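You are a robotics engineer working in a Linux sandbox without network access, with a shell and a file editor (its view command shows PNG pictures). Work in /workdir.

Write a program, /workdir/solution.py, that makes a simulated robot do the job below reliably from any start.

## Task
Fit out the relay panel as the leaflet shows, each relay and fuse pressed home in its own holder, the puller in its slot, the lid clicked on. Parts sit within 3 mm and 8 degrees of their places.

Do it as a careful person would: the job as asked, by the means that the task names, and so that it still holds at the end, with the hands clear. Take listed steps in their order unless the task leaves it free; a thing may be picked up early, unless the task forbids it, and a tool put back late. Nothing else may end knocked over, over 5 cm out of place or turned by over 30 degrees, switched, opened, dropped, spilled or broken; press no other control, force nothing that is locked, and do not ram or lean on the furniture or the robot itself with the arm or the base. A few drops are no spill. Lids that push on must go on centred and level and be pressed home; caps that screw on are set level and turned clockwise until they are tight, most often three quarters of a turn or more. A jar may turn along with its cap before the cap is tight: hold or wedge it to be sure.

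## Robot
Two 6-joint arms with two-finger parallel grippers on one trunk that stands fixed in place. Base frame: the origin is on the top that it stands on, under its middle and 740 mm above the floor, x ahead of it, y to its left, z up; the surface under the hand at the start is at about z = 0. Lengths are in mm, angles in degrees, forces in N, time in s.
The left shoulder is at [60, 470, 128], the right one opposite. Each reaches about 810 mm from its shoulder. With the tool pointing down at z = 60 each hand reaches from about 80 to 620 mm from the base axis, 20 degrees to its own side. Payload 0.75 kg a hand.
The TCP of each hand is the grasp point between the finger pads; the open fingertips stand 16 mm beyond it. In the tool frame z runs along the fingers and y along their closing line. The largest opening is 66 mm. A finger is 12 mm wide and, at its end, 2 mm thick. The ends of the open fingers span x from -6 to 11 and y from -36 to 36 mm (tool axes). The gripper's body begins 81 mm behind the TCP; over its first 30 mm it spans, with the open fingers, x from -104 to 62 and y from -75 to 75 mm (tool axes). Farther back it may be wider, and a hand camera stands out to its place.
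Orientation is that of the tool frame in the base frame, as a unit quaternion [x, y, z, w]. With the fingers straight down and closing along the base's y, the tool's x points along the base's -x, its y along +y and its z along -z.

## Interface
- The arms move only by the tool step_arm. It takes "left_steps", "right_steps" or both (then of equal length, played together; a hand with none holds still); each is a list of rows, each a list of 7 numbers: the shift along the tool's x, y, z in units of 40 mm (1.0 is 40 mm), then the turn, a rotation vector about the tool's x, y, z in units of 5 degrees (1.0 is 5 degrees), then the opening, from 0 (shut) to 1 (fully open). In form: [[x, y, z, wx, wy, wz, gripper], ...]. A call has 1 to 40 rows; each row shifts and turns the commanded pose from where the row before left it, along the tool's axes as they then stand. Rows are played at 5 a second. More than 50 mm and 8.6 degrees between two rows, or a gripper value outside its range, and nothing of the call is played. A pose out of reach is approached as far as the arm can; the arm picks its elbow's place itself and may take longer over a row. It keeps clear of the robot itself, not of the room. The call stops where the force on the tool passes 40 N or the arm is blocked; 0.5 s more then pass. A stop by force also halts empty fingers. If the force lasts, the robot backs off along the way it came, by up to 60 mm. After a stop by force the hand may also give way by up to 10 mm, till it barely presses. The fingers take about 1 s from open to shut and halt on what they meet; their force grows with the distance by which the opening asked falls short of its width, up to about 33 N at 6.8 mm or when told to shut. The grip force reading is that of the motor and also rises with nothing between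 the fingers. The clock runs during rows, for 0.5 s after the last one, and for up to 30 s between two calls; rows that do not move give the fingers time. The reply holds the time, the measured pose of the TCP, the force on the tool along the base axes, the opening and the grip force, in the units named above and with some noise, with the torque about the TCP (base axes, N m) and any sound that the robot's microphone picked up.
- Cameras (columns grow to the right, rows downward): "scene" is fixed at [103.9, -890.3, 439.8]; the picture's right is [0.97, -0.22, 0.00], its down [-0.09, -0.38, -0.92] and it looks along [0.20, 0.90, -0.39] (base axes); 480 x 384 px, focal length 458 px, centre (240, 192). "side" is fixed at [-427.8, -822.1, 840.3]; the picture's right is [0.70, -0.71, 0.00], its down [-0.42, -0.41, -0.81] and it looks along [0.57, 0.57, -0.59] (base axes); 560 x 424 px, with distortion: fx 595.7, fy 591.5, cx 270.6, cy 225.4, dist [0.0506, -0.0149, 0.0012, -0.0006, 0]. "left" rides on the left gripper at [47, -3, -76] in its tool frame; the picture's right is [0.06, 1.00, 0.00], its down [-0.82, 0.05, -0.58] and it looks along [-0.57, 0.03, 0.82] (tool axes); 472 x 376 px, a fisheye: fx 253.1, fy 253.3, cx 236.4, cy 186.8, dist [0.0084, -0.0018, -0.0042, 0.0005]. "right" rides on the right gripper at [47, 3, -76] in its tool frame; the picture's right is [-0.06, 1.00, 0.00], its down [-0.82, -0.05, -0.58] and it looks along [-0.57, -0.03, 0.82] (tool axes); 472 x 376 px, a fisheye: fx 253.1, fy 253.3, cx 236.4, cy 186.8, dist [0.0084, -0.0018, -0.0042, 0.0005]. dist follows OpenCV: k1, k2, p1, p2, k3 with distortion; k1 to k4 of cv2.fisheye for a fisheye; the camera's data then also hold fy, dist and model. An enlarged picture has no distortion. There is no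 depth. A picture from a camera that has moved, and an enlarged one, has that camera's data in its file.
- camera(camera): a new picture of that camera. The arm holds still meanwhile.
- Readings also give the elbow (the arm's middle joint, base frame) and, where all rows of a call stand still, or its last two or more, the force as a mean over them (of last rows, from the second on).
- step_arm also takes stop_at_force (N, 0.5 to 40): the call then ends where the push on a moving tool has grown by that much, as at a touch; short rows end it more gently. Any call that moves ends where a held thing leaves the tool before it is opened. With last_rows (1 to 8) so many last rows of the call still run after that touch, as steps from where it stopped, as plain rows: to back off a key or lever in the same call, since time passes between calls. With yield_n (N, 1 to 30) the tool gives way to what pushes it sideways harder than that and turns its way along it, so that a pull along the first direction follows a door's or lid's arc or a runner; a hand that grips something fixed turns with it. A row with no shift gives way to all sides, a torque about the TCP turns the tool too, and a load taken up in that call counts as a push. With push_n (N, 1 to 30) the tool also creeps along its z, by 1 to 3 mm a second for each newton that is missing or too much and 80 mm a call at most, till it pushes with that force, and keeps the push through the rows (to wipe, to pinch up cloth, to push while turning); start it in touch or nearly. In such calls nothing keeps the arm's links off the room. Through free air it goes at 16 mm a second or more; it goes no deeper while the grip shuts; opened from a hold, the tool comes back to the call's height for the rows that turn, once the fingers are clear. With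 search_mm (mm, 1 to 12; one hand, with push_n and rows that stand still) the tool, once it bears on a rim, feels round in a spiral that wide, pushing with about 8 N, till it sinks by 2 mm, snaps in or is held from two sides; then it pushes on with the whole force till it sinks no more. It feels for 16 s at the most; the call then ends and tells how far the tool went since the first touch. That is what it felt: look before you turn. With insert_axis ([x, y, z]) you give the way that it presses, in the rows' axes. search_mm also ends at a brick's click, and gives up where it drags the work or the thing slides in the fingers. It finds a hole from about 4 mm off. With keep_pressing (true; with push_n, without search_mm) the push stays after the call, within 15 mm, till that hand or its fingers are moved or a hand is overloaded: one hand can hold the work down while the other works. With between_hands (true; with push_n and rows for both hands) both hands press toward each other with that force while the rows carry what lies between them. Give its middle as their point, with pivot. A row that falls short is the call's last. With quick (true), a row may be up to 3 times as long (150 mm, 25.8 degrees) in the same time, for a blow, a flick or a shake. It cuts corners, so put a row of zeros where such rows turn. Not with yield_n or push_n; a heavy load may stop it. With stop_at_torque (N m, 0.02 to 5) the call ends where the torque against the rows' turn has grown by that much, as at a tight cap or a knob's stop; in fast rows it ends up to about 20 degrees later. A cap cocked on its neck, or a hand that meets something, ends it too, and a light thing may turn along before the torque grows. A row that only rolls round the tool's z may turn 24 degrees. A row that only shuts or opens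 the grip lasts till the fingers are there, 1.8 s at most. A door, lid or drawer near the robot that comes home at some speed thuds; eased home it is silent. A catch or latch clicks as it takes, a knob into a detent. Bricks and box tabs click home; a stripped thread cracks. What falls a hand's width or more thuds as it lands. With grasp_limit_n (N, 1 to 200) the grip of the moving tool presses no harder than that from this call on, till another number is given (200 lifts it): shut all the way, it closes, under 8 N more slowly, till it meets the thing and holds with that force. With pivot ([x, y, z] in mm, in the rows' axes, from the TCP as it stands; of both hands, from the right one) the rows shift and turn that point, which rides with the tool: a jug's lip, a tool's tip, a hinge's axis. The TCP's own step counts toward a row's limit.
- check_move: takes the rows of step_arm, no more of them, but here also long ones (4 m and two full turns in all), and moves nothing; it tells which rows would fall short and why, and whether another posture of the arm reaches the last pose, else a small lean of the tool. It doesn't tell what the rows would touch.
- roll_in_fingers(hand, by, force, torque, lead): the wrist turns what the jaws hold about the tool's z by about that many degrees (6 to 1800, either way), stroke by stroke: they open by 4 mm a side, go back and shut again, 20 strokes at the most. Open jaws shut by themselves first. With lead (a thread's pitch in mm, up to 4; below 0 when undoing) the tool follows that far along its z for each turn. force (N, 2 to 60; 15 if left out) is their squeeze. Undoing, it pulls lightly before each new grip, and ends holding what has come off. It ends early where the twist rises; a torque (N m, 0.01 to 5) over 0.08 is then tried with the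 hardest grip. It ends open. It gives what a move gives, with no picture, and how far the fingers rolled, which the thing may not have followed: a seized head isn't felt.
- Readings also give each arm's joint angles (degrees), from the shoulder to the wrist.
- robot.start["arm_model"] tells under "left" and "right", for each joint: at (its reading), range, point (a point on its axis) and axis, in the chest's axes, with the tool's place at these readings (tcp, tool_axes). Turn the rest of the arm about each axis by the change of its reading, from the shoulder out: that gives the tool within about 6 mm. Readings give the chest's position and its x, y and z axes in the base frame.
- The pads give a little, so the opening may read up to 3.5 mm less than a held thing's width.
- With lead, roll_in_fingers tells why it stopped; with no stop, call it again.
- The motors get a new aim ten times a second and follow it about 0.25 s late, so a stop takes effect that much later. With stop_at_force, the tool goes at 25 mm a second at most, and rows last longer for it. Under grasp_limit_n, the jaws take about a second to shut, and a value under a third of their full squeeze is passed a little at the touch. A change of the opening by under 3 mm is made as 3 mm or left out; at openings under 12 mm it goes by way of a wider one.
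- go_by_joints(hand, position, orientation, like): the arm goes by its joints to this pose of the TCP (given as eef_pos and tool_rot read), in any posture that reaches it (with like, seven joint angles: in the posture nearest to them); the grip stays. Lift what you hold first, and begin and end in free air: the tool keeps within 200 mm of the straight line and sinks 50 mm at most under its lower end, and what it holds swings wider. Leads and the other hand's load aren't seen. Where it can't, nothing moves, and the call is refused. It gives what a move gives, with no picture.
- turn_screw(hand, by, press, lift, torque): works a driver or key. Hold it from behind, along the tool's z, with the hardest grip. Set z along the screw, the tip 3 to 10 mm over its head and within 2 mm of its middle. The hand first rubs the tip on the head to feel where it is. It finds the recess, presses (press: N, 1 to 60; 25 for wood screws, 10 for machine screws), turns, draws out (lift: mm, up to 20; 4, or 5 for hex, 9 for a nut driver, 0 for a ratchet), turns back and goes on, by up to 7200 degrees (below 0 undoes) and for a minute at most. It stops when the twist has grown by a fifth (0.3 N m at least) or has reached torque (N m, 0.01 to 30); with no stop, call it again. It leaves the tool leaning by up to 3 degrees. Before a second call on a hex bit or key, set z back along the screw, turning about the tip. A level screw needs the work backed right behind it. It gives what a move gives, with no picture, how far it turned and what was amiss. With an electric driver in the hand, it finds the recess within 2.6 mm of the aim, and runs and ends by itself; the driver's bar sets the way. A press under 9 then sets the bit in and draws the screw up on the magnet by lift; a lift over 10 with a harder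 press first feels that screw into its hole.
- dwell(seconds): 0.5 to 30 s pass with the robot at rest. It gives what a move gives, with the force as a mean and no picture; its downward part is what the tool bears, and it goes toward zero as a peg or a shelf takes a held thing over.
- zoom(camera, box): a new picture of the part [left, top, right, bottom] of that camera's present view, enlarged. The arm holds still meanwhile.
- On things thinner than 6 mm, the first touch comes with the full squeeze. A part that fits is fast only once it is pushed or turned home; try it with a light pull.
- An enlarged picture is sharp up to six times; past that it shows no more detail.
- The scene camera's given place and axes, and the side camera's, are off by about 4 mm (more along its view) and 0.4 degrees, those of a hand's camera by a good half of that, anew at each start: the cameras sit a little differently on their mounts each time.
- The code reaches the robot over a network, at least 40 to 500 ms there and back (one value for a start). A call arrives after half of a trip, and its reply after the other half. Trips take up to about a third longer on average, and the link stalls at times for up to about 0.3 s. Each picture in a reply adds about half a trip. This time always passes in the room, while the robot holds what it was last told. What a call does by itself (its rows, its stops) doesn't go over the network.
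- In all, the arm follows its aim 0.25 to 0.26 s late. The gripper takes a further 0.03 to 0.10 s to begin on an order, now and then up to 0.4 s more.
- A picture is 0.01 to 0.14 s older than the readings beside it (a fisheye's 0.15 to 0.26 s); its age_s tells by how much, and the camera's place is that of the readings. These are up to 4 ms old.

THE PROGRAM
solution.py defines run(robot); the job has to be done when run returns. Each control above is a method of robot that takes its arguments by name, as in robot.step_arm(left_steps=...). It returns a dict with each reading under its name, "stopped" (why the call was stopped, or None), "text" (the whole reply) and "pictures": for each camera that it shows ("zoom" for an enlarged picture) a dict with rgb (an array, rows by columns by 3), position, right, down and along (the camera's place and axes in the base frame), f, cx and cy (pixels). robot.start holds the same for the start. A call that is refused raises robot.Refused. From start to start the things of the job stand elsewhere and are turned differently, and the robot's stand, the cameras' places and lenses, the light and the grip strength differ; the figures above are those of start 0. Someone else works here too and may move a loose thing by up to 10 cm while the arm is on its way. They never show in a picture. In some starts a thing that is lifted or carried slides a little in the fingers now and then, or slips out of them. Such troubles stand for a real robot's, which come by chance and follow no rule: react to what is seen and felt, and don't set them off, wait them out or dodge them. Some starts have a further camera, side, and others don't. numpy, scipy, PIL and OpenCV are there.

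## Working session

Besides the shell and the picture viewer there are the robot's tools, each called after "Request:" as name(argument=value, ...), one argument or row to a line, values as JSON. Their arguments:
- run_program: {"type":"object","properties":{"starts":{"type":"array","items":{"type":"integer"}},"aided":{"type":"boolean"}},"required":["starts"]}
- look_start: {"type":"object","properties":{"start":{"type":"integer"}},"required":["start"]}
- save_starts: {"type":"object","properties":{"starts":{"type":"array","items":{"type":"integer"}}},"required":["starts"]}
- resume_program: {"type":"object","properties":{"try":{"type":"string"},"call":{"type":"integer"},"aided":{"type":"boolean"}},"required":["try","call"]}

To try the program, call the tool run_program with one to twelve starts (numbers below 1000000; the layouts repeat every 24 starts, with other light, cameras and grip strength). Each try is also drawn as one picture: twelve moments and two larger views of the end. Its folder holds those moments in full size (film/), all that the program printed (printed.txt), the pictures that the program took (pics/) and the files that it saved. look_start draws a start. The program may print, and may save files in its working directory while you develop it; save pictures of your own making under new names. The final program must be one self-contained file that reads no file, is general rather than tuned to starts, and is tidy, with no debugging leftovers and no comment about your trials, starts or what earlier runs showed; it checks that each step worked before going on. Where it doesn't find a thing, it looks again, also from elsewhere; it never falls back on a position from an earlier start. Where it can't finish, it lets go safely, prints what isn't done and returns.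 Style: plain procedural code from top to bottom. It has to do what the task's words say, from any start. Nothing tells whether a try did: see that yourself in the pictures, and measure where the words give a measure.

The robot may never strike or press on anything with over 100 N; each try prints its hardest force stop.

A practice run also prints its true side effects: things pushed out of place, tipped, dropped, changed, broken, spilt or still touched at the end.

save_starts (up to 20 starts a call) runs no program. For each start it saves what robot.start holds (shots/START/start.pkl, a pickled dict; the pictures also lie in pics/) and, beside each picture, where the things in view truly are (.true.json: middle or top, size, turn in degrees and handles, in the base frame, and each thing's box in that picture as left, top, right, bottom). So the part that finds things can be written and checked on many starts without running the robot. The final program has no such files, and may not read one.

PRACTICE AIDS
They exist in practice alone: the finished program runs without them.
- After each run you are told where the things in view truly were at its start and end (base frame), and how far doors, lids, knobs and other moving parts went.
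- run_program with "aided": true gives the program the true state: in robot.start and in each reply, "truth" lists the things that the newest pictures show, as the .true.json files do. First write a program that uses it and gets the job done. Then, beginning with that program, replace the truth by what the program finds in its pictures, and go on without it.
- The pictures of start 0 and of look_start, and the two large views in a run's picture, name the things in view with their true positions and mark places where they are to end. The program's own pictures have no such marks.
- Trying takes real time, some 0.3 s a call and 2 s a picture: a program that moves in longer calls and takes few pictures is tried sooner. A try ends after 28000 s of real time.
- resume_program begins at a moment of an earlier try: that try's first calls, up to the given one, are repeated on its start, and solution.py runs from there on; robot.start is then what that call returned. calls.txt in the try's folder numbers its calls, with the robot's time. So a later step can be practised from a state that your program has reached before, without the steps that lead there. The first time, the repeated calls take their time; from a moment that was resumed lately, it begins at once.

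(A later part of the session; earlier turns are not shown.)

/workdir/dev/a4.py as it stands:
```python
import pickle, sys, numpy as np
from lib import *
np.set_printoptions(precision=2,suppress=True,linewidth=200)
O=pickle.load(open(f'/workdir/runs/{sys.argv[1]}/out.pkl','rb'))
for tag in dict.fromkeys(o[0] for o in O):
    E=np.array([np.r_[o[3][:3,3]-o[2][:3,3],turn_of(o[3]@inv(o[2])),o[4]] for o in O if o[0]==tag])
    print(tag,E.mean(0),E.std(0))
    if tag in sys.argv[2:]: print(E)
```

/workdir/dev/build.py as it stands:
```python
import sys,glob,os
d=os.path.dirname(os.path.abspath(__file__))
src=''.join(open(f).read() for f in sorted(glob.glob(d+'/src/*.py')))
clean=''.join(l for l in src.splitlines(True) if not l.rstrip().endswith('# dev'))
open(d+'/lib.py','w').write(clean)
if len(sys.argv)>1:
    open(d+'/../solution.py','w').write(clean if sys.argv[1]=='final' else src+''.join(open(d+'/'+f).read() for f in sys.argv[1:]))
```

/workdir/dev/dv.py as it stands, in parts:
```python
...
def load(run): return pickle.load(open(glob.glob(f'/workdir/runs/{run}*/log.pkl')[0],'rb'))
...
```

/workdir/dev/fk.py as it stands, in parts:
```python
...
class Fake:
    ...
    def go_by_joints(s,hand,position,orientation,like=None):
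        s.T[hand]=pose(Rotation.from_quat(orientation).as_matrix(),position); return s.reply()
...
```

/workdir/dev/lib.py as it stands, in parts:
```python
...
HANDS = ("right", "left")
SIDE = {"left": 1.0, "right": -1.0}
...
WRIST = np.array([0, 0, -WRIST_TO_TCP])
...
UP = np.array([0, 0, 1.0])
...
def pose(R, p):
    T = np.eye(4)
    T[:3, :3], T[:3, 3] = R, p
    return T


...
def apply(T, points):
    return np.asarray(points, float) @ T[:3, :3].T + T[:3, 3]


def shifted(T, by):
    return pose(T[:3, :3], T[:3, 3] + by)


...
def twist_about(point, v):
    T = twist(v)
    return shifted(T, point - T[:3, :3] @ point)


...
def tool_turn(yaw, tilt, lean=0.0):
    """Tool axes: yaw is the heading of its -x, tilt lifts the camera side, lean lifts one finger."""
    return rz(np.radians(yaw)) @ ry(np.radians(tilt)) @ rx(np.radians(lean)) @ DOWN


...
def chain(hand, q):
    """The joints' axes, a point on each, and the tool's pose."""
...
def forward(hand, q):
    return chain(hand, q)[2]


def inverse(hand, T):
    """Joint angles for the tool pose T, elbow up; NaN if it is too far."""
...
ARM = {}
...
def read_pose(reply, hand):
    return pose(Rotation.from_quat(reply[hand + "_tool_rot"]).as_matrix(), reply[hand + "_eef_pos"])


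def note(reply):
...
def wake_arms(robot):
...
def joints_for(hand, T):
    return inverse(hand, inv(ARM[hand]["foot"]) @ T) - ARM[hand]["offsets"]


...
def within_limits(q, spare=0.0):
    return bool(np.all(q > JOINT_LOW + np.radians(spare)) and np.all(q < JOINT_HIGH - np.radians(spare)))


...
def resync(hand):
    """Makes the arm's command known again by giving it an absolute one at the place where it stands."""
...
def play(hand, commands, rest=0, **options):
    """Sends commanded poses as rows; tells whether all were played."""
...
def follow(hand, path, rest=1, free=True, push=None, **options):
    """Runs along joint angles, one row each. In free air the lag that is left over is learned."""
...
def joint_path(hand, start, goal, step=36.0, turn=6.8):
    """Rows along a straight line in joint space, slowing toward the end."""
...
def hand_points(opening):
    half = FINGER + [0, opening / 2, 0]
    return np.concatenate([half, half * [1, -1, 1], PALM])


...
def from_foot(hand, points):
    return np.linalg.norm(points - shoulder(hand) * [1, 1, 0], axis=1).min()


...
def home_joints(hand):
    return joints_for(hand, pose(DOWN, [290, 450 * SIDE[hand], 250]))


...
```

```bash
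cd /workdir/dev; python3 a4.py 030_start0 tiny small same
```

```text
zero [ 0.63 -0.27 -3.52 -0.75  0.11 -0.18  2.51  3.64 -0.51] [0.31 0.21 0.12 0.   0.   0.   0.36 0.46 0.17]
tiny [-0.16 -0.66 -3.02 -0.74 -0.   -0.19  1.69  2.61 -0.56] [0.16 0.05 0.19 0.01 0.06 0.06 0.26 0.3  0.16]
[[ 0.08 -0.59 -3.32 -0.72  0.09 -0.1   1.94  3.11 -0.44]
 [ 0.08 -0.59 -3.2  -0.72  0.09 -0.1   2.2   2.81 -0.53]
 [-0.02 -0.59 -3.18 -0.72  0.09 -0.1   2.02  2.78 -0.52]
 [-0.12 -0.69 -3.16 -0.75 -0.04 -0.23  1.56  3.06 -0.59]
 [-0.12 -0.69 -3.04 -0.75 -0.04 -0.23  1.42  2.43 -0.81]
 [-0.22 -0.69 -3.02 -0.75 -0.04 -0.23  1.68  2.39 -0.67]
 [-0.22 -0.69 -2.9  -0.75 -0.04 -0.23  1.54  2.54 -0.72]
 [-0.32 -0.69 -2.88 -0.75 -0.04 -0.23  1.58  2.48 -0.25]
 [-0.32 -0.69 -2.76 -0.75 -0.04 -0.23  1.42  2.32 -0.37]
 [-0.42 -0.69 -2.74 -0.75 -0.04 -0.23  1.51  2.17 -0.7 ]]
small [-0.33 -0.38 -0.54 -0.53 -0.12  0.    0.49  1.56 -0.03] [0.25 0.25 1.15 0.17 0.11 0.05 0.4  0.84 0.68]
[[-0.52 -0.69 -2.34 -0.64 -0.05  0.03  0.8   1.8  -0.9 ]
 [-0.52 -0.59 -1.94 -0.67 -0.02 -0.05  0.5   0.7  -0.6 ]
 [-0.52 -0.59 -1.54 -0.67 -0.02 -0.05  0.1   2.2   0.1 ]
 [-0.52 -0.59 -1.14 -0.67 -0.02 -0.05  0.6   2.3  -0.1 ]
 [-0.52 -0.49 -0.74 -0.67 -0.07  0.1  -0.3   0.1   0.  ]
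 [-0.52 -0.49 -0.44 -0.57 -0.12  0.    0.6   1.3  -1.2 ]
 [-0.22 -0.29  0.06 -0.49 -0.2  -0.03  0.7   1.3   0.5 ]
 [-0.12 -0.09  0.56 -0.42 -0.12  0.    0.    0.7   0.  ]
 [ 0.08  0.01  0.96 -0.24 -0.3   0.02  1.    2.8   0.9 ]
 [ 0.08  0.01  1.16 -0.24 -0.3   0.02  0.9   2.4   1.  ]]
same [ 0.51 -2.7   0.67 -0.3  -0.4   0.15 -2.34 -4.03 -0.71] [1.05 0.99 0.63 0.12 0.15 0.2  0.65 0.6  0.4 ]
[[ 0.98 -1.69 -0.44 -0.31 -0.17 -0.1  -2.6  -3.7  -0.7 ]
 [ 0.98 -3.19  0.66 -0.21 -0.23  0.31 -2.6  -5.1  -0.4 ]
 [-0.92 -2.69  0.36 -0.21 -0.43 -0.11 -2.6  -3.3  -0.1 ]
 [-0.42 -3.09  0.26 -0.42 -0.59  0.35 -0.8  -4.4  -1.5 ]
 [ 0.18 -3.29  0.36 -0.39 -0.62  0.43 -2.7  -4.7  -1.2 ]
 [-1.02 -2.89  0.36 -0.39 -0.45 -0.03 -2.5  -3.2  -0.7 ]
 [ 0.68 -3.89  0.96 -0.24 -0.2   0.23 -3.2  -3.5  -0.2 ]
 [ 0.88 -3.79  1.56 -0.24 -0.3   0.02 -2.8  -4.1  -0.8 ]
 [ 2.68 -0.49  1.86 -0.49 -0.51  0.38 -1.9  -4.5  -0.7 ]
 [ 1.08 -1.99  0.76 -0.08 -0.45 -0.03 -1.7  -3.8  -0.8 ]]
same_rest [-0.4  -1.51  1.09 -0.18 -0.28  0.04 -2.47 -3.69 -0.4 ] [1.   0.97 0.41 0.07 0.22 0.13 0.31 0.22 0.3 ]
same_slow [-0.16 -1.94  1.39 -0.23 -0.15  0.02 -2.5  -3.75 -0.11] [0.69 0.84 1.02 0.06 0.1  0.1  0.55 0.81 0.28]
same_many [-0.42 -1.07  2.36 -0.19 -0.5   0.03 -2.05 -3.24 -0.1 ] [0.47 0.56 0.61 0.13 0.24 0.18 0.38 0.81 0.96]
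joints [ -1.82  -5.64 -10.21  -1.33   0.27   0.09  -2.59  -4.12  -0.91] [0.25 0.21 0.16 0.05 0.07 0.05 0.56 0.28 0.39]
```

```bash
cd /workdir/dev; cat > e23.py <<'EOF'
LIMIT = 1500
def main(robot):
    wake_arms(robot)
    out = []
    hand, T = "right", pose(tool_turn(90, -38), [260, -40, 130])
    follow("left", joint_path("left", ARM["left"]["q"], home_joints("left")))
    q0 = joints_for(hand, T)
    follow(hand, joint_path(hand, ARM[hand]["q"], q0), 2)
    C0 = ARM[hand]["command"]
    def rec(tag): out.append((tag, robot.clock, ARM[hand]["command"], read_pose(robot.last, hand), ARM[hand]["force"]))
    def absolute(C):
        note(robot.go_by_joints(hand=hand, position=C[:3, 3].tolist(), orientation=Rotation.from_matrix(C[:3, :3]).as_quat().tolist())); ARM[hand]["command"] = C
    d = np.array([0.58, 0.58, -0.58])
    for step in (0.3, 0.45, 0.7, 1.0, 2.0, 9):
        n = round(9 / step)
        for k in range(7):
            play(hand, [shifted(C0, -9 * d * (i + 1) / n) for i in range(n)])
            play(hand, [shifted(C0, -9 * d * (1 - (i + 1) / n)) for i in range(n)], 1); rec("row%.2f" % step)
    for step in (0.05, 0.1, 0.25):
        n = round(1.5 / step)
        for k in range(7):
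            play(hand, [C0 @ twist_about(WRIST, np.r_[0, 0, 0, 0.7, 0.7, 0] * 1.5 * (i + 1) / n) for i in range(n)])
            play(hand, [C0 @ twist_about(WRIST, np.r_[0, 0, 0, 0.7, 0.7, 0] * 1.5 * (1 - (i + 1) / n)) for i in range(n)], 1); rec("turn%.2f" % step)
    absolute(C0); c0 = inverse(hand, C0); sg = np.array([1, 1, -1, 1, 1, 1.0])
    for k in range(20): absolute(forward(hand, c0 + np.radians(0.1 * k * sg))); rec("stair")
    for k in range(5):
        absolute(shifted(C0, -9 * d)); absolute(C0); rec("abs")
        play(hand, [], 1); rec("abs+zero")
        play(hand, [shifted(C0, 0.3 * d * (i + 1)) for i in range(10)], 1); rec("abs+tiny")
    pickle.dump(out, open("out.pkl", "wb"))
EOF
python3 build.py devlog.py e23.py
```

```text
(no output)
```

Request:
run_program(
  starts=[0],
  aided=true,
)

```text
start 0: the program ran to its end; ended at 497 s after 169 calls; force stops 0; side effects: none; picture: runs/031_start0/film.png
truly, at the start (base frame, mm): fuse puller middle [253.0, 169.0, 22.0], turned -90.0 degrees; black relay middle [113.0, -308.0, 14.0], turned 94.0 degrees; yellow relay middle [329.0, -166.0, 20.0], turned -77.0 degrees; grey relay middle [150.0, 24.0, 14.0], turned 129.0 degrees; small brown relay middle [443.0, -183.0, 8.0], turned -4.0 degrees; small blue relay middle [378.0, -448.0, 8.0], turned -29.0 degrees; large blue fuse middle [412.0, -346.0, 4.0], turned -99.0 degrees; large orange fuse middle [163.0, -374.0, 4.0], turned -78.0 degrees; large red fuse middle [375.0, -227.0, 4.0], turned 143.0 degrees; large green fuse middle [399.0, -100.0, 4.0], turned -52.0 degrees; small orange fuse middle [279.0, 383.0, 3.0], turned -108.0 degrees; small red fuse middle [122.0, 339.0, 3.0], turned -132.0 degrees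; small blue fuse middle [420.0, 13.0, 3.0], turned 62.0 degrees; small yellow fuse middle [107.0, 131.0, 3.0], turned 59.0 degrees; small red fuse middle [172.0, -122.0, 3.0], turned -139.0 degrees; small green fuse middle [454.0, -97.0, 3.0], turned 70.0 degrees
truly, at the end (base frame, mm): fuse puller middle [253.0, 169.0, 22.0], turned -90.0 degrees; black relay middle [113.0, -308.0, 14.0], turned 94.0 degrees; yellow relay middle [329.0, -166.0, 20.0], turned -77.0 degrees; grey relay middle [150.0, 24.0, 14.0], turned 129.0 degrees; small brown relay middle [443.0, -183.0, 8.0], turned -4.0 degrees; small blue relay middle [378.0, -448.0, 8.0], turned -29.0 degrees; large blue fuse middle [412.0, -346.0, 4.0], turned -99.0 degrees; large orange fuse middle [163.0, -374.0, 4.0], turned -78.0 degrees; large red fuse middle [375.0, -227.0, 4.0], turned 143.0 degrees; large green fuse middle [399.0, -100.0, 4.0], turned -52.0 degrees; small orange fuse middle [279.0, 383.0, 3.0], turned -108.0 degrees; small red fuse middle [122.0, 339.0, 3.0], turned -132.0 degrees; small blue fuse middle [420.0, 13.0, 3.0], turned 62.0 degrees; small yellow fuse middle [107.0, 131.0, 3.0], turned 59.0 degrees; small red fuse middle [172.0, -122.0, 3.0], turned -139.0 degrees; small green fuse middle [454.0, -97.0, 3.0], turned 70.0 degrees
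calls 169 clock 497 real 307 cpu 1
```

```bash
cd /workdir/dev; python3 a4.py 031_start0; python3 - <<'EOF'
import pickle,numpy as np
from lib import *
np.set_printoptions(precision=2,suppress=True,linewidth=200)
O=pickle.load(open('/workdir/runs/031_start0/out.pkl','rb'))
for o in O:
    if o[0]=='stair': print(o[1],np.degrees(inverse('right',o[3])-inverse('right',o[2])))
EOF
```

```text
row0.30 [-2.98 -1.88 -0.52 -0.49 -0.13  0.19 -2.87 -2.89 -0.16] [0.3  0.18 0.63 0.08 0.05 0.06 0.29 0.54 0.41]
row0.45 [-2.79 -2.42 -0.58 -0.54 -0.08  0.19 -2.66 -3.46 -0.17] [0.15 0.46 0.4  0.07 0.06 0.06 0.73 0.55 0.51]
row0.70 [-2.61 -2.27 -0.79 -0.5  -0.08  0.16 -2.99 -3.84  0.13] [0.28 0.46 0.34 0.03 0.03 0.06 0.38 0.42 0.4 ]
row1.00 [-2.84 -2.09 -0.62 -0.42  0.03  0.28 -2.9  -3.59  0.39] [0.4  0.41 0.63 0.08 0.09 0.07 0.33 0.42 0.46]
row2.00 [-2.75 -2.88 -0.48 -0.33  0.08  0.19 -2.37 -3.34  0.31] [0.42 0.43 0.58 0.05 0.04 0.17 0.22 0.67 0.18]
row9.00 [-2.65 -2.54 -1.65 -0.39  0.08  0.31 -2.76 -3.97 -0.09] [0.19 0.18 0.86 0.07 0.06 0.04 0.43 0.55 0.46]
turn0.05 [-0.57 -0.01  0.55 -0.04 -0.18  0.19 -0.43  0.09  0.46] [0.35 0.52 0.19 0.08 0.12 0.18 0.44 1.05 0.9 ]
turn0.10 [-0.31 -0.52 -0.31 -0.24 -0.17  0.18 -0.67 -0.66  0.06] [0.62 0.46 0.37 0.16 0.1  0.2  0.97 1.1  0.55]
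turn0.25 [ 0.65 -0.44 -0.39 -0.18 -0.23 -0.13  0.03  0.36  0.61] [0.28 0.6  0.63 0.22 0.12 0.15 0.86 1.1  0.49]
stair [-0.65 -5.03 -8.95 -1.21  0.43  0.04 -1.7  -3.4  -0.15] [0.47 1.23 1.72 0.3  0.18 0.18 0.73 1.31 0.82]
abs [ -4.14  -5.39 -10.16  -1.59   0.86  -0.02  -3.04  -3.66   0.04] [0.39 0.21 0.23 0.05 0.03 0.07 0.29 0.55 0.67]
abs+zero [ -4.    -5.13 -10.14  -1.57   0.85  -0.02  -2.74  -3.62   0.12] [0.37 0.21 0.27 0.03 0.03 0.12 0.23 0.2  0.16]
abs+tiny [-4.48 -4.79 -9.36 -1.46  0.73  0.07 -2.66 -3.58 -0.  ] [0.27 0.32 0.52 0.08 0.06 0.04 0.63 0.65 0.79]
455.7 [ 0.03  0.19  0.43  0.15 -0.11 -0.36]
456.5 [-0.08  0.28  0.49 -0.01  0.02 -0.38]
457.3 [-0.19  0.2   0.65 -0.05 -0.14 -0.57]
458.1 [-0.32  0.4   0.75 -0.13  0.38 -0.41]
458.9 [-0.39  0.32  0.81 -0.27  0.29 -0.45]
459.6 [-0.2   0.27  0.91 -0.39  0.08 -0.12]
460.4 [-0.28  0.37  0.84 -0.46  0.27 -0.05]
461.2 [-0.3   0.27  0.94 -0.13 -0.03 -0.  ]
462.0 [-0.31  0.44  0.93 -0.11  0.14 -0.05]
462.8 [-0.09  0.38  1.01 -0.4  -0.04  0.27]
463.6 [-0.2   0.29  1.11 -0.16 -0.19  0.17]
464.4 [-0.22  0.27  1.2  -0.26 -0.35  0.03]
465.2 [-0.22  0.37  0.92 -0.33  0.3   0.  ]
466.0 [-0.3   0.38  0.93 -0.1   0.29 -0.19]
466.8 [-0.32  0.37  0.97 -0.24  0.22 -0.18]
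467.6 [-0.24  0.28  1.07 -0.2   0.08 -0.38]
468.4 [-0.09  0.33  1.   -0.78  0.17  0.24]
469.2 [-0.19  0.45  0.91 -0.61  0.24  0.18]
470.0 [-0.31  0.35  1.03 -0.34  0.18 -0.19]
470.8 [-0.21  0.33  1.16 -0.29 -0.03 -0.16]
```

```bash
cd /workdir/dev; cat > e24.py <<'EOF'
LIMIT = 1500
def main(robot):
    wake_arms(robot)
    out = []; rng = np.random.default_rng(int(abs(robot.start["left_eef_pos"][0]) * 10))
    for hand in HANDS: resync(hand)
    for hand in HANDS: follow(hand, joint_path(hand, ARM[hand]["q"], home_joints(hand)))
    for hand in HANDS:
        for k in range(34):
            while True:
                T = pose(tool_turn(rng.uniform(0, 360), rng.choice([0, 15, 38, 52, -27, -38, -52])), [rng.uniform(130, 400), SIDE[hand] * rng.uniform(-90, 330), rng.uniform(150, 190)])
                q = joints_for(hand, T)
                if not within_limits(q, 8) or np.abs(q - ARM[hand]["q"]).max() > 1.3: continue
                path = joint_path(hand, ARM[hand]["q"], q)
                if all(apply(forward(hand, p), hand_points(66))[:, 2].min() > 110 and from_foot(hand, apply(forward(hand, p), hand_points(66))) > 170 and np.hypot(*apply(forward(hand, p), hand_points(66))[:, :2].T).min() > 90 and apply(forward(hand, p), hand_points(66))[:, 0].max() < 450 for p in path): break
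            way = rng.choice([-1, 1], 6)
            path = joint_path(hand, ARM[hand]["q"], q - way * np.radians(2.5))
            ok = play(hand, [forward(hand, p) for p in path + [path[-1]] + [q - way * np.radians(a) for a in (1.7, 1.0, 0.5, 0)]], 1)
            if ok: out.append((hand, q, way, ARM[hand]["q"]))
            else: resync(hand)
        follow(hand, joint_path(hand, ARM[hand]["q"], home_joints(hand)))
    pickle.dump(out, open("out.pkl", "wb"))
EOF
python3 build.py devlog.py e24.py; timeout 300 python3 fk.py 0 | tail -3
```

```text
calls 74 clock 300 real 1 cpu 1
```

Request:
run_program(
  starts=[0,1,2,3],
  aided=true,
)

```text
start 0: the program ran to its end; ended at 138 s after 37 calls; force stops 0; side effects: none; picture: runs/032_start0/film.png
truly, at the start (base frame, mm): fuse puller middle [253.0, 169.0, 22.0], turned -90.0 degrees; black relay middle [113.0, -308.0, 14.0], turned 94.0 degrees; yellow relay middle [329.0, -166.0, 20.0], turned -77.0 degrees; grey relay middle [150.0, 24.0, 14.0], turned 129.0 degrees; small brown relay middle [443.0, -183.0, 8.0], turned -4.0 degrees; small blue relay middle [378.0, -448.0, 8.0], turned -29.0 degrees; large blue fuse middle [412.0, -346.0, 4.0], turned -99.0 degrees; large orange fuse middle [163.0, -374.0, 4.0], turned -78.0 degrees; large red fuse middle [375.0, -227.0, 4.0], turned 143.0 degrees; large green fuse middle [399.0, -100.0, 4.0], turned -52.0 degrees; small orange fuse middle [279.0, 383.0, 3.0], turned -108.0 degrees; small red fuse middle [122.0, 339.0, 3.0], turned -132.0 degrees; small blue fuse middle [420.0, 13.0, 3.0], turned 62.0 degrees; small yellow fuse middle [107.0, 131.0, 3.0], turned 59.0 degrees; small red fuse middle [172.0, -122.0, 3.0],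 turned -139.0 degrees; small green fuse middle [454.0, -97.0, 3.0], turned 70.0 degrees
truly, at the end (base frame, mm): fuse puller middle [253.0, 169.0, 22.0], turned -90.0 degrees; black relay middle [113.0, -308.0, 14.0], turned 94.0 degrees; yellow relay middle [329.0, -166.0, 20.0], turned -77.0 degrees; grey relay middle [150.0, 24.0, 14.0], turned 129.0 degrees; small brown relay middle [443.0, -183.0, 8.0], turned -4.0 degrees; small blue relay middle [378.0, -448.0, 8.0], turned -29.0 degrees; large blue fuse middle [412.0, -346.0, 4.0], turned -99.0 degrees; large orange fuse middle [163.0, -374.0, 4.0], turned -78.0 degrees; large red fuse middle [375.0, -227.0, 4.0], turned 143.0 degrees; large green fuse middle [399.0, -100.0, 4.0], turned -52.0 degrees; small orange fuse middle [279.0, 383.0, 3.0], turned -108.0 degrees; small red fuse middle [122.0, 339.0, 3.0], turned -132.0 degrees; small blue fuse middle [420.0, 13.0, 3.0], turned 62.0 degrees; small yellow fuse middle [107.0, 131.0, 3.0], turned 59.0 degrees; small red fuse middle [172.0, -122.0, 3.0], turned -139.0 degrees; small green fuse middle [454.0, -97.0, 3.0], turned 70.0 degrees
answer
Refused: row 1 steps farther than a row can; nothing moved

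calls 37 clock 138 real 70 cpu 0

start 1: the program ran to its end; ended at 302 s after 74 calls; force stops 0; side effects: none; picture: runs/032_start1/film.png
truly, at the start (base frame, mm): fuse puller middle [277.0, 267.0, 22.0], turned -91.0 degrees; black relay middle [240.0, -76.0, 24.0], turned -146.0 degrees; yellow relay middle [235.0, -381.0, 14.0], turned -82.0 degrees; grey relay middle [360.0, -115.0, 14.0], turned 22.0 degrees; small brown relay middle [155.0, -21.0, 8.0], turned 31.0 degrees; small blue relay middle [456.0, 10.0, 8.0], turned 142.0 degrees; large blue fuse middle [76.0, -112.0, 4.0], turned 168.0 degrees; large orange fuse middle [163.0, 52.0, 4.0], turned -4.0 degrees; large red fuse middle [452.0, -153.0, 4.0], turned 159.0 degrees; large green fuse middle [387.0, -284.0, 4.0], turned 2.0 degrees; small orange fuse middle [132.0, 196.0, 3.0], turned -172.0 degrees; small red fuse middle [106.0, 263.0, 3.0], turned -56.0 degrees; small blue fuse middle [162.0, 133.0, 3.0], turned -150.0 degrees; small yellow fuse middle [227.0, 338.0, 3.0], turned 142.0 degrees; small red fuse middle [183.0, 259.0, 3.0], turned 59.0 degrees; small green fuse middle [395.0, 12.0, 3.0], turned -174.0 degrees
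truly, at the end (base frame, mm): fuse puller middle [277.0, 267.0, 22.0], turned -91.0 degrees; black relay middle [240.0, -76.0, 24.0], turned -146.0 degrees; yellow relay middle [235.0, -381.0, 14.0], turned -82.0 degrees; grey relay middle [360.0, -115.0, 14.0], turned 22.0 degrees; small brown relay middle [155.0, -21.0, 8.0], turned 31.0 degrees; small blue relay middle [456.0, 10.0, 8.0], turned 142.0 degrees; large blue fuse middle [76.0, -112.0, 4.0], turned 168.0 degrees; large orange fuse middle [163.0, 52.0, 4.0], turned -4.0 degrees; large red fuse middle [452.0, -153.0, 4.0], turned 159.0 degrees; large green fuse middle [387.0, -284.0, 4.0], turned 2.0 degrees; small orange fuse middle [132.0, 196.0, 3.0], turned -172.0 degrees; small red fuse middle [106.0, 263.0, 3.0], turned -56.0 degrees; small blue fuse middle [162.0, 133.0, 3.0], turned -150.0 degrees; small yellow fuse middle [227.0, 338.0, 3.0], turned 142.0 degrees; small red fuse middle [183.0, 259.0, 3.0], turned 59.0 degrees; small green fuse middle [395.0, 12.0, 3.0], turned -174.0 degrees
calls 74 clock 302 real 137 cpu 1

start 2: the program ran to its end; ended at 303 s after 74 calls; force stops 0; side effects: none; picture: runs/032_start2/film.png
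truly, at the start (base frame, mm): fuse puller middle [289.0, 183.0, 22.0], turned -85.0 degrees; black relay middle [168.0, -22.0, 14.0], turned -121.0 degrees; yellow relay middle [188.0, -365.0, 14.0], turned -138.0 degrees; grey relay middle [382.0, -272.0, 14.0], turned -55.0 degrees; small brown relay middle [135.0, -234.0, 8.0], turned 21.0 degrees; small blue relay middle [438.0, -356.0, 8.0], turned 98.0 degrees; large blue fuse middle [427.0, -55.0, 4.0], turned -132.0 degrees; large orange fuse middle [260.0, -167.0, 10.0], turned 7.0 degrees; large red fuse middle [104.0, -149.0, 4.0], turned -119.0 degrees; large green fuse middle [163.0, -175.0, 4.0], turned 148.0 degrees; small orange fuse middle [180.0, 379.0, 3.0], turned 5.0 degrees; small red fuse middle [468.0, 151.0, 3.0], turned -173.0 degrees; small blue fuse middle [167.0, 238.0, 3.0], turned 77.0 degrees; small yellow fuse middle [463.0, 14.0, 3.0], turned -93.0 degrees; small red fuse middle [444.0, 57.0, 3.0], turned -62.0 degrees; small green fuse middle [136.0, 88.0, 3.0], turned -170.0 degrees
truly, at the end (base frame, mm): fuse puller middle [289.0, 183.0, 22.0], turned -85.0 degrees; black relay middle [168.0, -22.0, 14.0], turned -121.0 degrees; yellow relay middle [188.0, -365.0, 14.0], turned -138.0 degrees; grey relay middle [382.0, -272.0, 14.0], turned -55.0 degrees; small brown relay middle [135.0, -234.0, 8.0], turned 21.0 degrees; small blue relay middle [438.0, -356.0, 8.0], turned 98.0 degrees; large blue fuse middle [427.0, -55.0, 4.0], turned -132.0 degrees; large orange fuse middle [260.0, -167.0, 10.0], turned 7.0 degrees; large red fuse middle [104.0, -149.0, 4.0], turned -119.0 degrees; large green fuse middle [163.0, -175.0, 4.0], turned 148.0 degrees; small orange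 fuse middle [180.0, 379.0, 3.0], turned 5.0 degrees; small red fuse middle [468.0, 151.0, 3.0], turned -173.0 degrees; small blue fuse middle [167.0, 238.0, 3.0], turned 77.0 degrees; small yellow fuse middle [463.0, 14.0, 3.0], turned -93.0 degrees; small red fuse middle [444.0, 57.0, 3.0], turned -62.0 degrees; small green fuse middle [136.0, 88.0, 3.0], turned -170.0 degrees
calls 74 clock 302 real 139 cpu 1

start 3: the program ran to its end; ended at 292 s after 74 calls; force stops 0; side effects: none; picture: runs/032_start3/film.png
truly, at the start (base frame, mm): fuse puller middle [288.0, 249.0, 22.0], turned -83.0 degrees; black relay middle [438.0, -85.0, 14.0], turned 7.0 degrees; yellow relay middle [404.0, -244.0, 14.0], turned -152.0 degrees; grey relay middle [122.0, -255.0, 14.0], turned -12.0 degrees; small brown relay middle [463.0, -212.0, 8.0], turned -73.0 degrees; small blue relay middle [139.0, -330.0, 8.0], turned -116.0 degrees; large blue fuse middle [368.0, -118.0, 4.0], turned 131.0 degrees; large orange fuse middle [175.0, 20.0, 4.0], turned 81.0 degrees; large red fuse middle [149.0, -134.0, 4.0], turned 146.0 degrees; large green fuse middle [335.0, -321.0, 4.0], turned -11.0 degrees; small orange fuse middle [34.0, 236.0, 3.0], turned 103.0 degrees; small red fuse middle [443.0, 112.0, 3.0], turned -32.0 degrees; small blue fuse middle [107.0, 163.0, 3.0], turned -80.0 degrees; small yellow fuse middle [100.0, 239.0, 3.0], turned 119.0 degrees; small red fuse middle [161.0, 130.0, 3.0], turned 94.0 degrees; small green fuse middle [446.0, 51.0, 3.0], turned -82.0 degrees
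truly, at the end (base frame, mm): fuse puller middle [288.0, 249.0, 22.0], turned -83.0 degrees; black relay middle [438.0, -85.0, 14.0], turned 7.0 degrees; yellow relay middle [404.0, -244.0, 14.0], turned -152.0 degrees; grey relay middle [122.0, -255.0, 14.0], turned -12.0 degrees; small brown relay middle [463.0, -212.0, 8.0], turned -73.0 degrees; small blue relay middle [139.0, -330.0, 8.0], turned -116.0 degrees; large blue fuse middle [368.0, -118.0, 4.0], turned 131.0 degrees; large orange fuse middle [175.0, 20.0, 4.0], turned 81.0 degrees; large red fuse middle [149.0, -134.0, 4.0], turned 146.0 degrees; large green fuse middle [335.0, -321.0, 4.0], turned -11.0 degrees; small orange fuse middle [34.0, 236.0, 3.0], turned 103.0 degrees; small red fuse middle [443.0, 112.0, 3.0], turned -32.0 degrees; small blue fuse middle [107.0, 163.0, 3.0], turned -80.0 degrees; small yellow fuse middle [100.0, 239.0, 3.0], turned 119.0 degrees; small red fuse middle [161.0, 130.0, 3.0], turned 94.0 degrees; small green fuse middle [446.0, 51.0, 3.0], turned -82.0 degrees
calls 74 clock 292 real 133 cpu 1
```

```bash
cd /workdir/dev; cat > a5.py <<'EOF'
import pickle, numpy as np
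from lib import *
np.set_printoptions(precision=3,suppress=True,linewidth=200)
def loads(hand,q):
    axes,roots,T=chain(hand,q); L=[]
    for mass,place,n in ((1.0,roots[3]+100*T[:3,2],6),(0.8,roots[3],3),(0.5,roots[2],2)):
        l=mass*9.81e-3*(np.cross(axes,place-roots)@-UP); l[n:]=0; L.append(l)
    return np.array(L)
D=[(s,)+o for s in range(4) for o in pickle.load(open(f'/workdir/runs/032_start{s}/out.pkl','rb'))]
print(len(D))
L=np.array([loads(d[1],d[2]) for d in D]); load=L.sum(1); way=np.array([d[3] for d in D]); e=np.degrees([d[2]-d[4] for d in D]); g=np.array([d[0]*2+(d[1]=='left') for d in D])
for j in range(6):
    for name,X in (('simple',np.c_[load[:,j],way[:,j],way[:,j]*abs(load[:,j])]),('const',np.c_[load[:,j],way[:,j],way[:,j]*abs(load[:,j]),np.ones(len(e))]),('parts',np.c_[L[:,:,j],way[:,j],way[:,j]*abs(load[:,j]),np.ones(len(e))])):
        c=np.linalg.lstsq(X,e[:,j],rcond=1e-6)[0]; r=e[:,j]-X@c
        m=np.array([r[g==k].mean() for k in range(8)])
        print(j,name,c,'res %.2f'%r.std(),'within %.2f'%(r-m[g]).std(), m.round(1) if name=='simple' else '')
    print('  per arm',np.array([np.linalg.lstsq(np.c_[load[g==k,j],way[g==k,j]],e[g==k,j],rcond=1e-6)[0] for k in range(8)]).T.round(2).tolist(),'load',load[:,j].min().round(1),load[:,j].max().round(1))
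EOF
python3 a5.py
```

```text
Traceback (most recent call last):
  File "/workdir/dev/a5.py", line 9, in <module>
    D=[(s,)+o for s in range(4) for o in pickle.load(open(f'/workdir/runs/032_start{s}/out.pkl','rb'))]
                                                     ~~~~^^^^^^^^^^^^^^^^^^^^^^^^^^^^^^^^^^^^^^^^^^^^
FileNotFoundError: [Errno 2] No such file or directory: '/workdir/runs/032_start0/out.pkl'
```

```bash
cd /workdir/dev; sed -i 's/for s in range(4) for/for s in range(1,4) for/; s/d\[0\]\*2+/d[0]*2-2+/; s/range(8)/range(6)/g' a5.py; python3 a5.py
```

```text
204
0 simple [0.    0.301 0.   ] res 0.15 within 0.14 [ 0.  -0.   0.1 -0.1 -0.1 -0. ]
0 const [ 0.     0.302  0.    -0.01 ] res 0.15 within 0.14 
0 parts [ 0.    -0.     0.     0.302  0.    -0.01 ] res 0.15 within 0.14 
  per arm [[0.0, 0.0, 0.0, 0.0, 0.0, 0.0], [0.32, 0.28, 0.35, 0.21, 0.32, 0.32]] load 0.0 0.0
1 simple [-0.123  0.077  0.072] res 0.18 within 0.17 [-0.1 -0.1  0.1 -0.   0.1 -0. ]
1 const [-0.137  0.077  0.072  0.098] res 0.18 within 0.17 
1 parts [-0.145 -0.187 -0.037  0.074  0.072  0.234] res 0.18 within 0.17 
  per arm [[-0.14, -0.13, -0.11, -0.12, -0.1, -0.13], [0.53, 0.55, 0.55, 0.51, 0.41, 0.6]] load 1.3 10.5
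2 simple [-0.107  0.076  0.072] res 0.25 within 0.24 [ 0.1  0.1 -0.1  0.  -0.1  0. ]
2 const [-0.194  0.051  0.077  0.45 ] res 0.25 within 0.24 
2 parts [-0.246  0.247 -0.     0.072  0.073 -0.398] res 0.25 within 0.24 
  per arm [[-0.09, -0.09, -0.13, -0.11, -0.13, -0.1], [0.43, 0.48, 0.37, 0.49, 0.49, 0.4]] load 4.2 5.8
3 simple [-0.486  0.088  0.138] res 0.18 within 0.18 [ 0.   0.   0.   0.  -0.1 -0. ]
3 const [-0.489  0.088  0.138 -0.003] res 0.18 within 0.18 
3 parts [-0.489 -0.    -0.     0.088  0.138 -0.003] res 0.18 within 0.18 
  per arm [[-0.52, -0.53, -0.47, -0.54, -0.4, -0.45], [0.15, 0.16, 0.07, 0.13, 0.09, 0.2]] load -0.8 0.7
4 simple [-0.207  0.14  -0.055] res 0.22 within 0.22 [ 0.  -0.  -0.   0.   0.1  0. ]
4 const [-0.199  0.143 -0.054  0.019] res 0.22 within 0.22 
4 parts [-0.199 -0.     0.     0.143 -0.054  0.019] res 0.22 within 0.22 
  per arm [[-0.18, -0.02, -0.26, -0.06, -0.41, -0.29], [0.14, 0.13, 0.15, 0.15, 0.11, 0.13]] load -0.6 0.6
5 simple [-0.     0.239  0.   ] res 0.26 within 0.25 [ 0.  -0.1  0.1 -0.1 -0.1 -0. ]
5 const [-0.     0.238  0.    -0.013] res 0.26 within 0.25 
5 parts [-0.    -0.    -0.     0.238  0.    -0.013] res 0.26 within 0.25 
  per arm [[-0.0, 0.0, -0.0, -0.0, 0.0, -0.0], [0.25, 0.28, 0.28, 0.22, 0.2, 0.19]] load -0.0 0.0
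```

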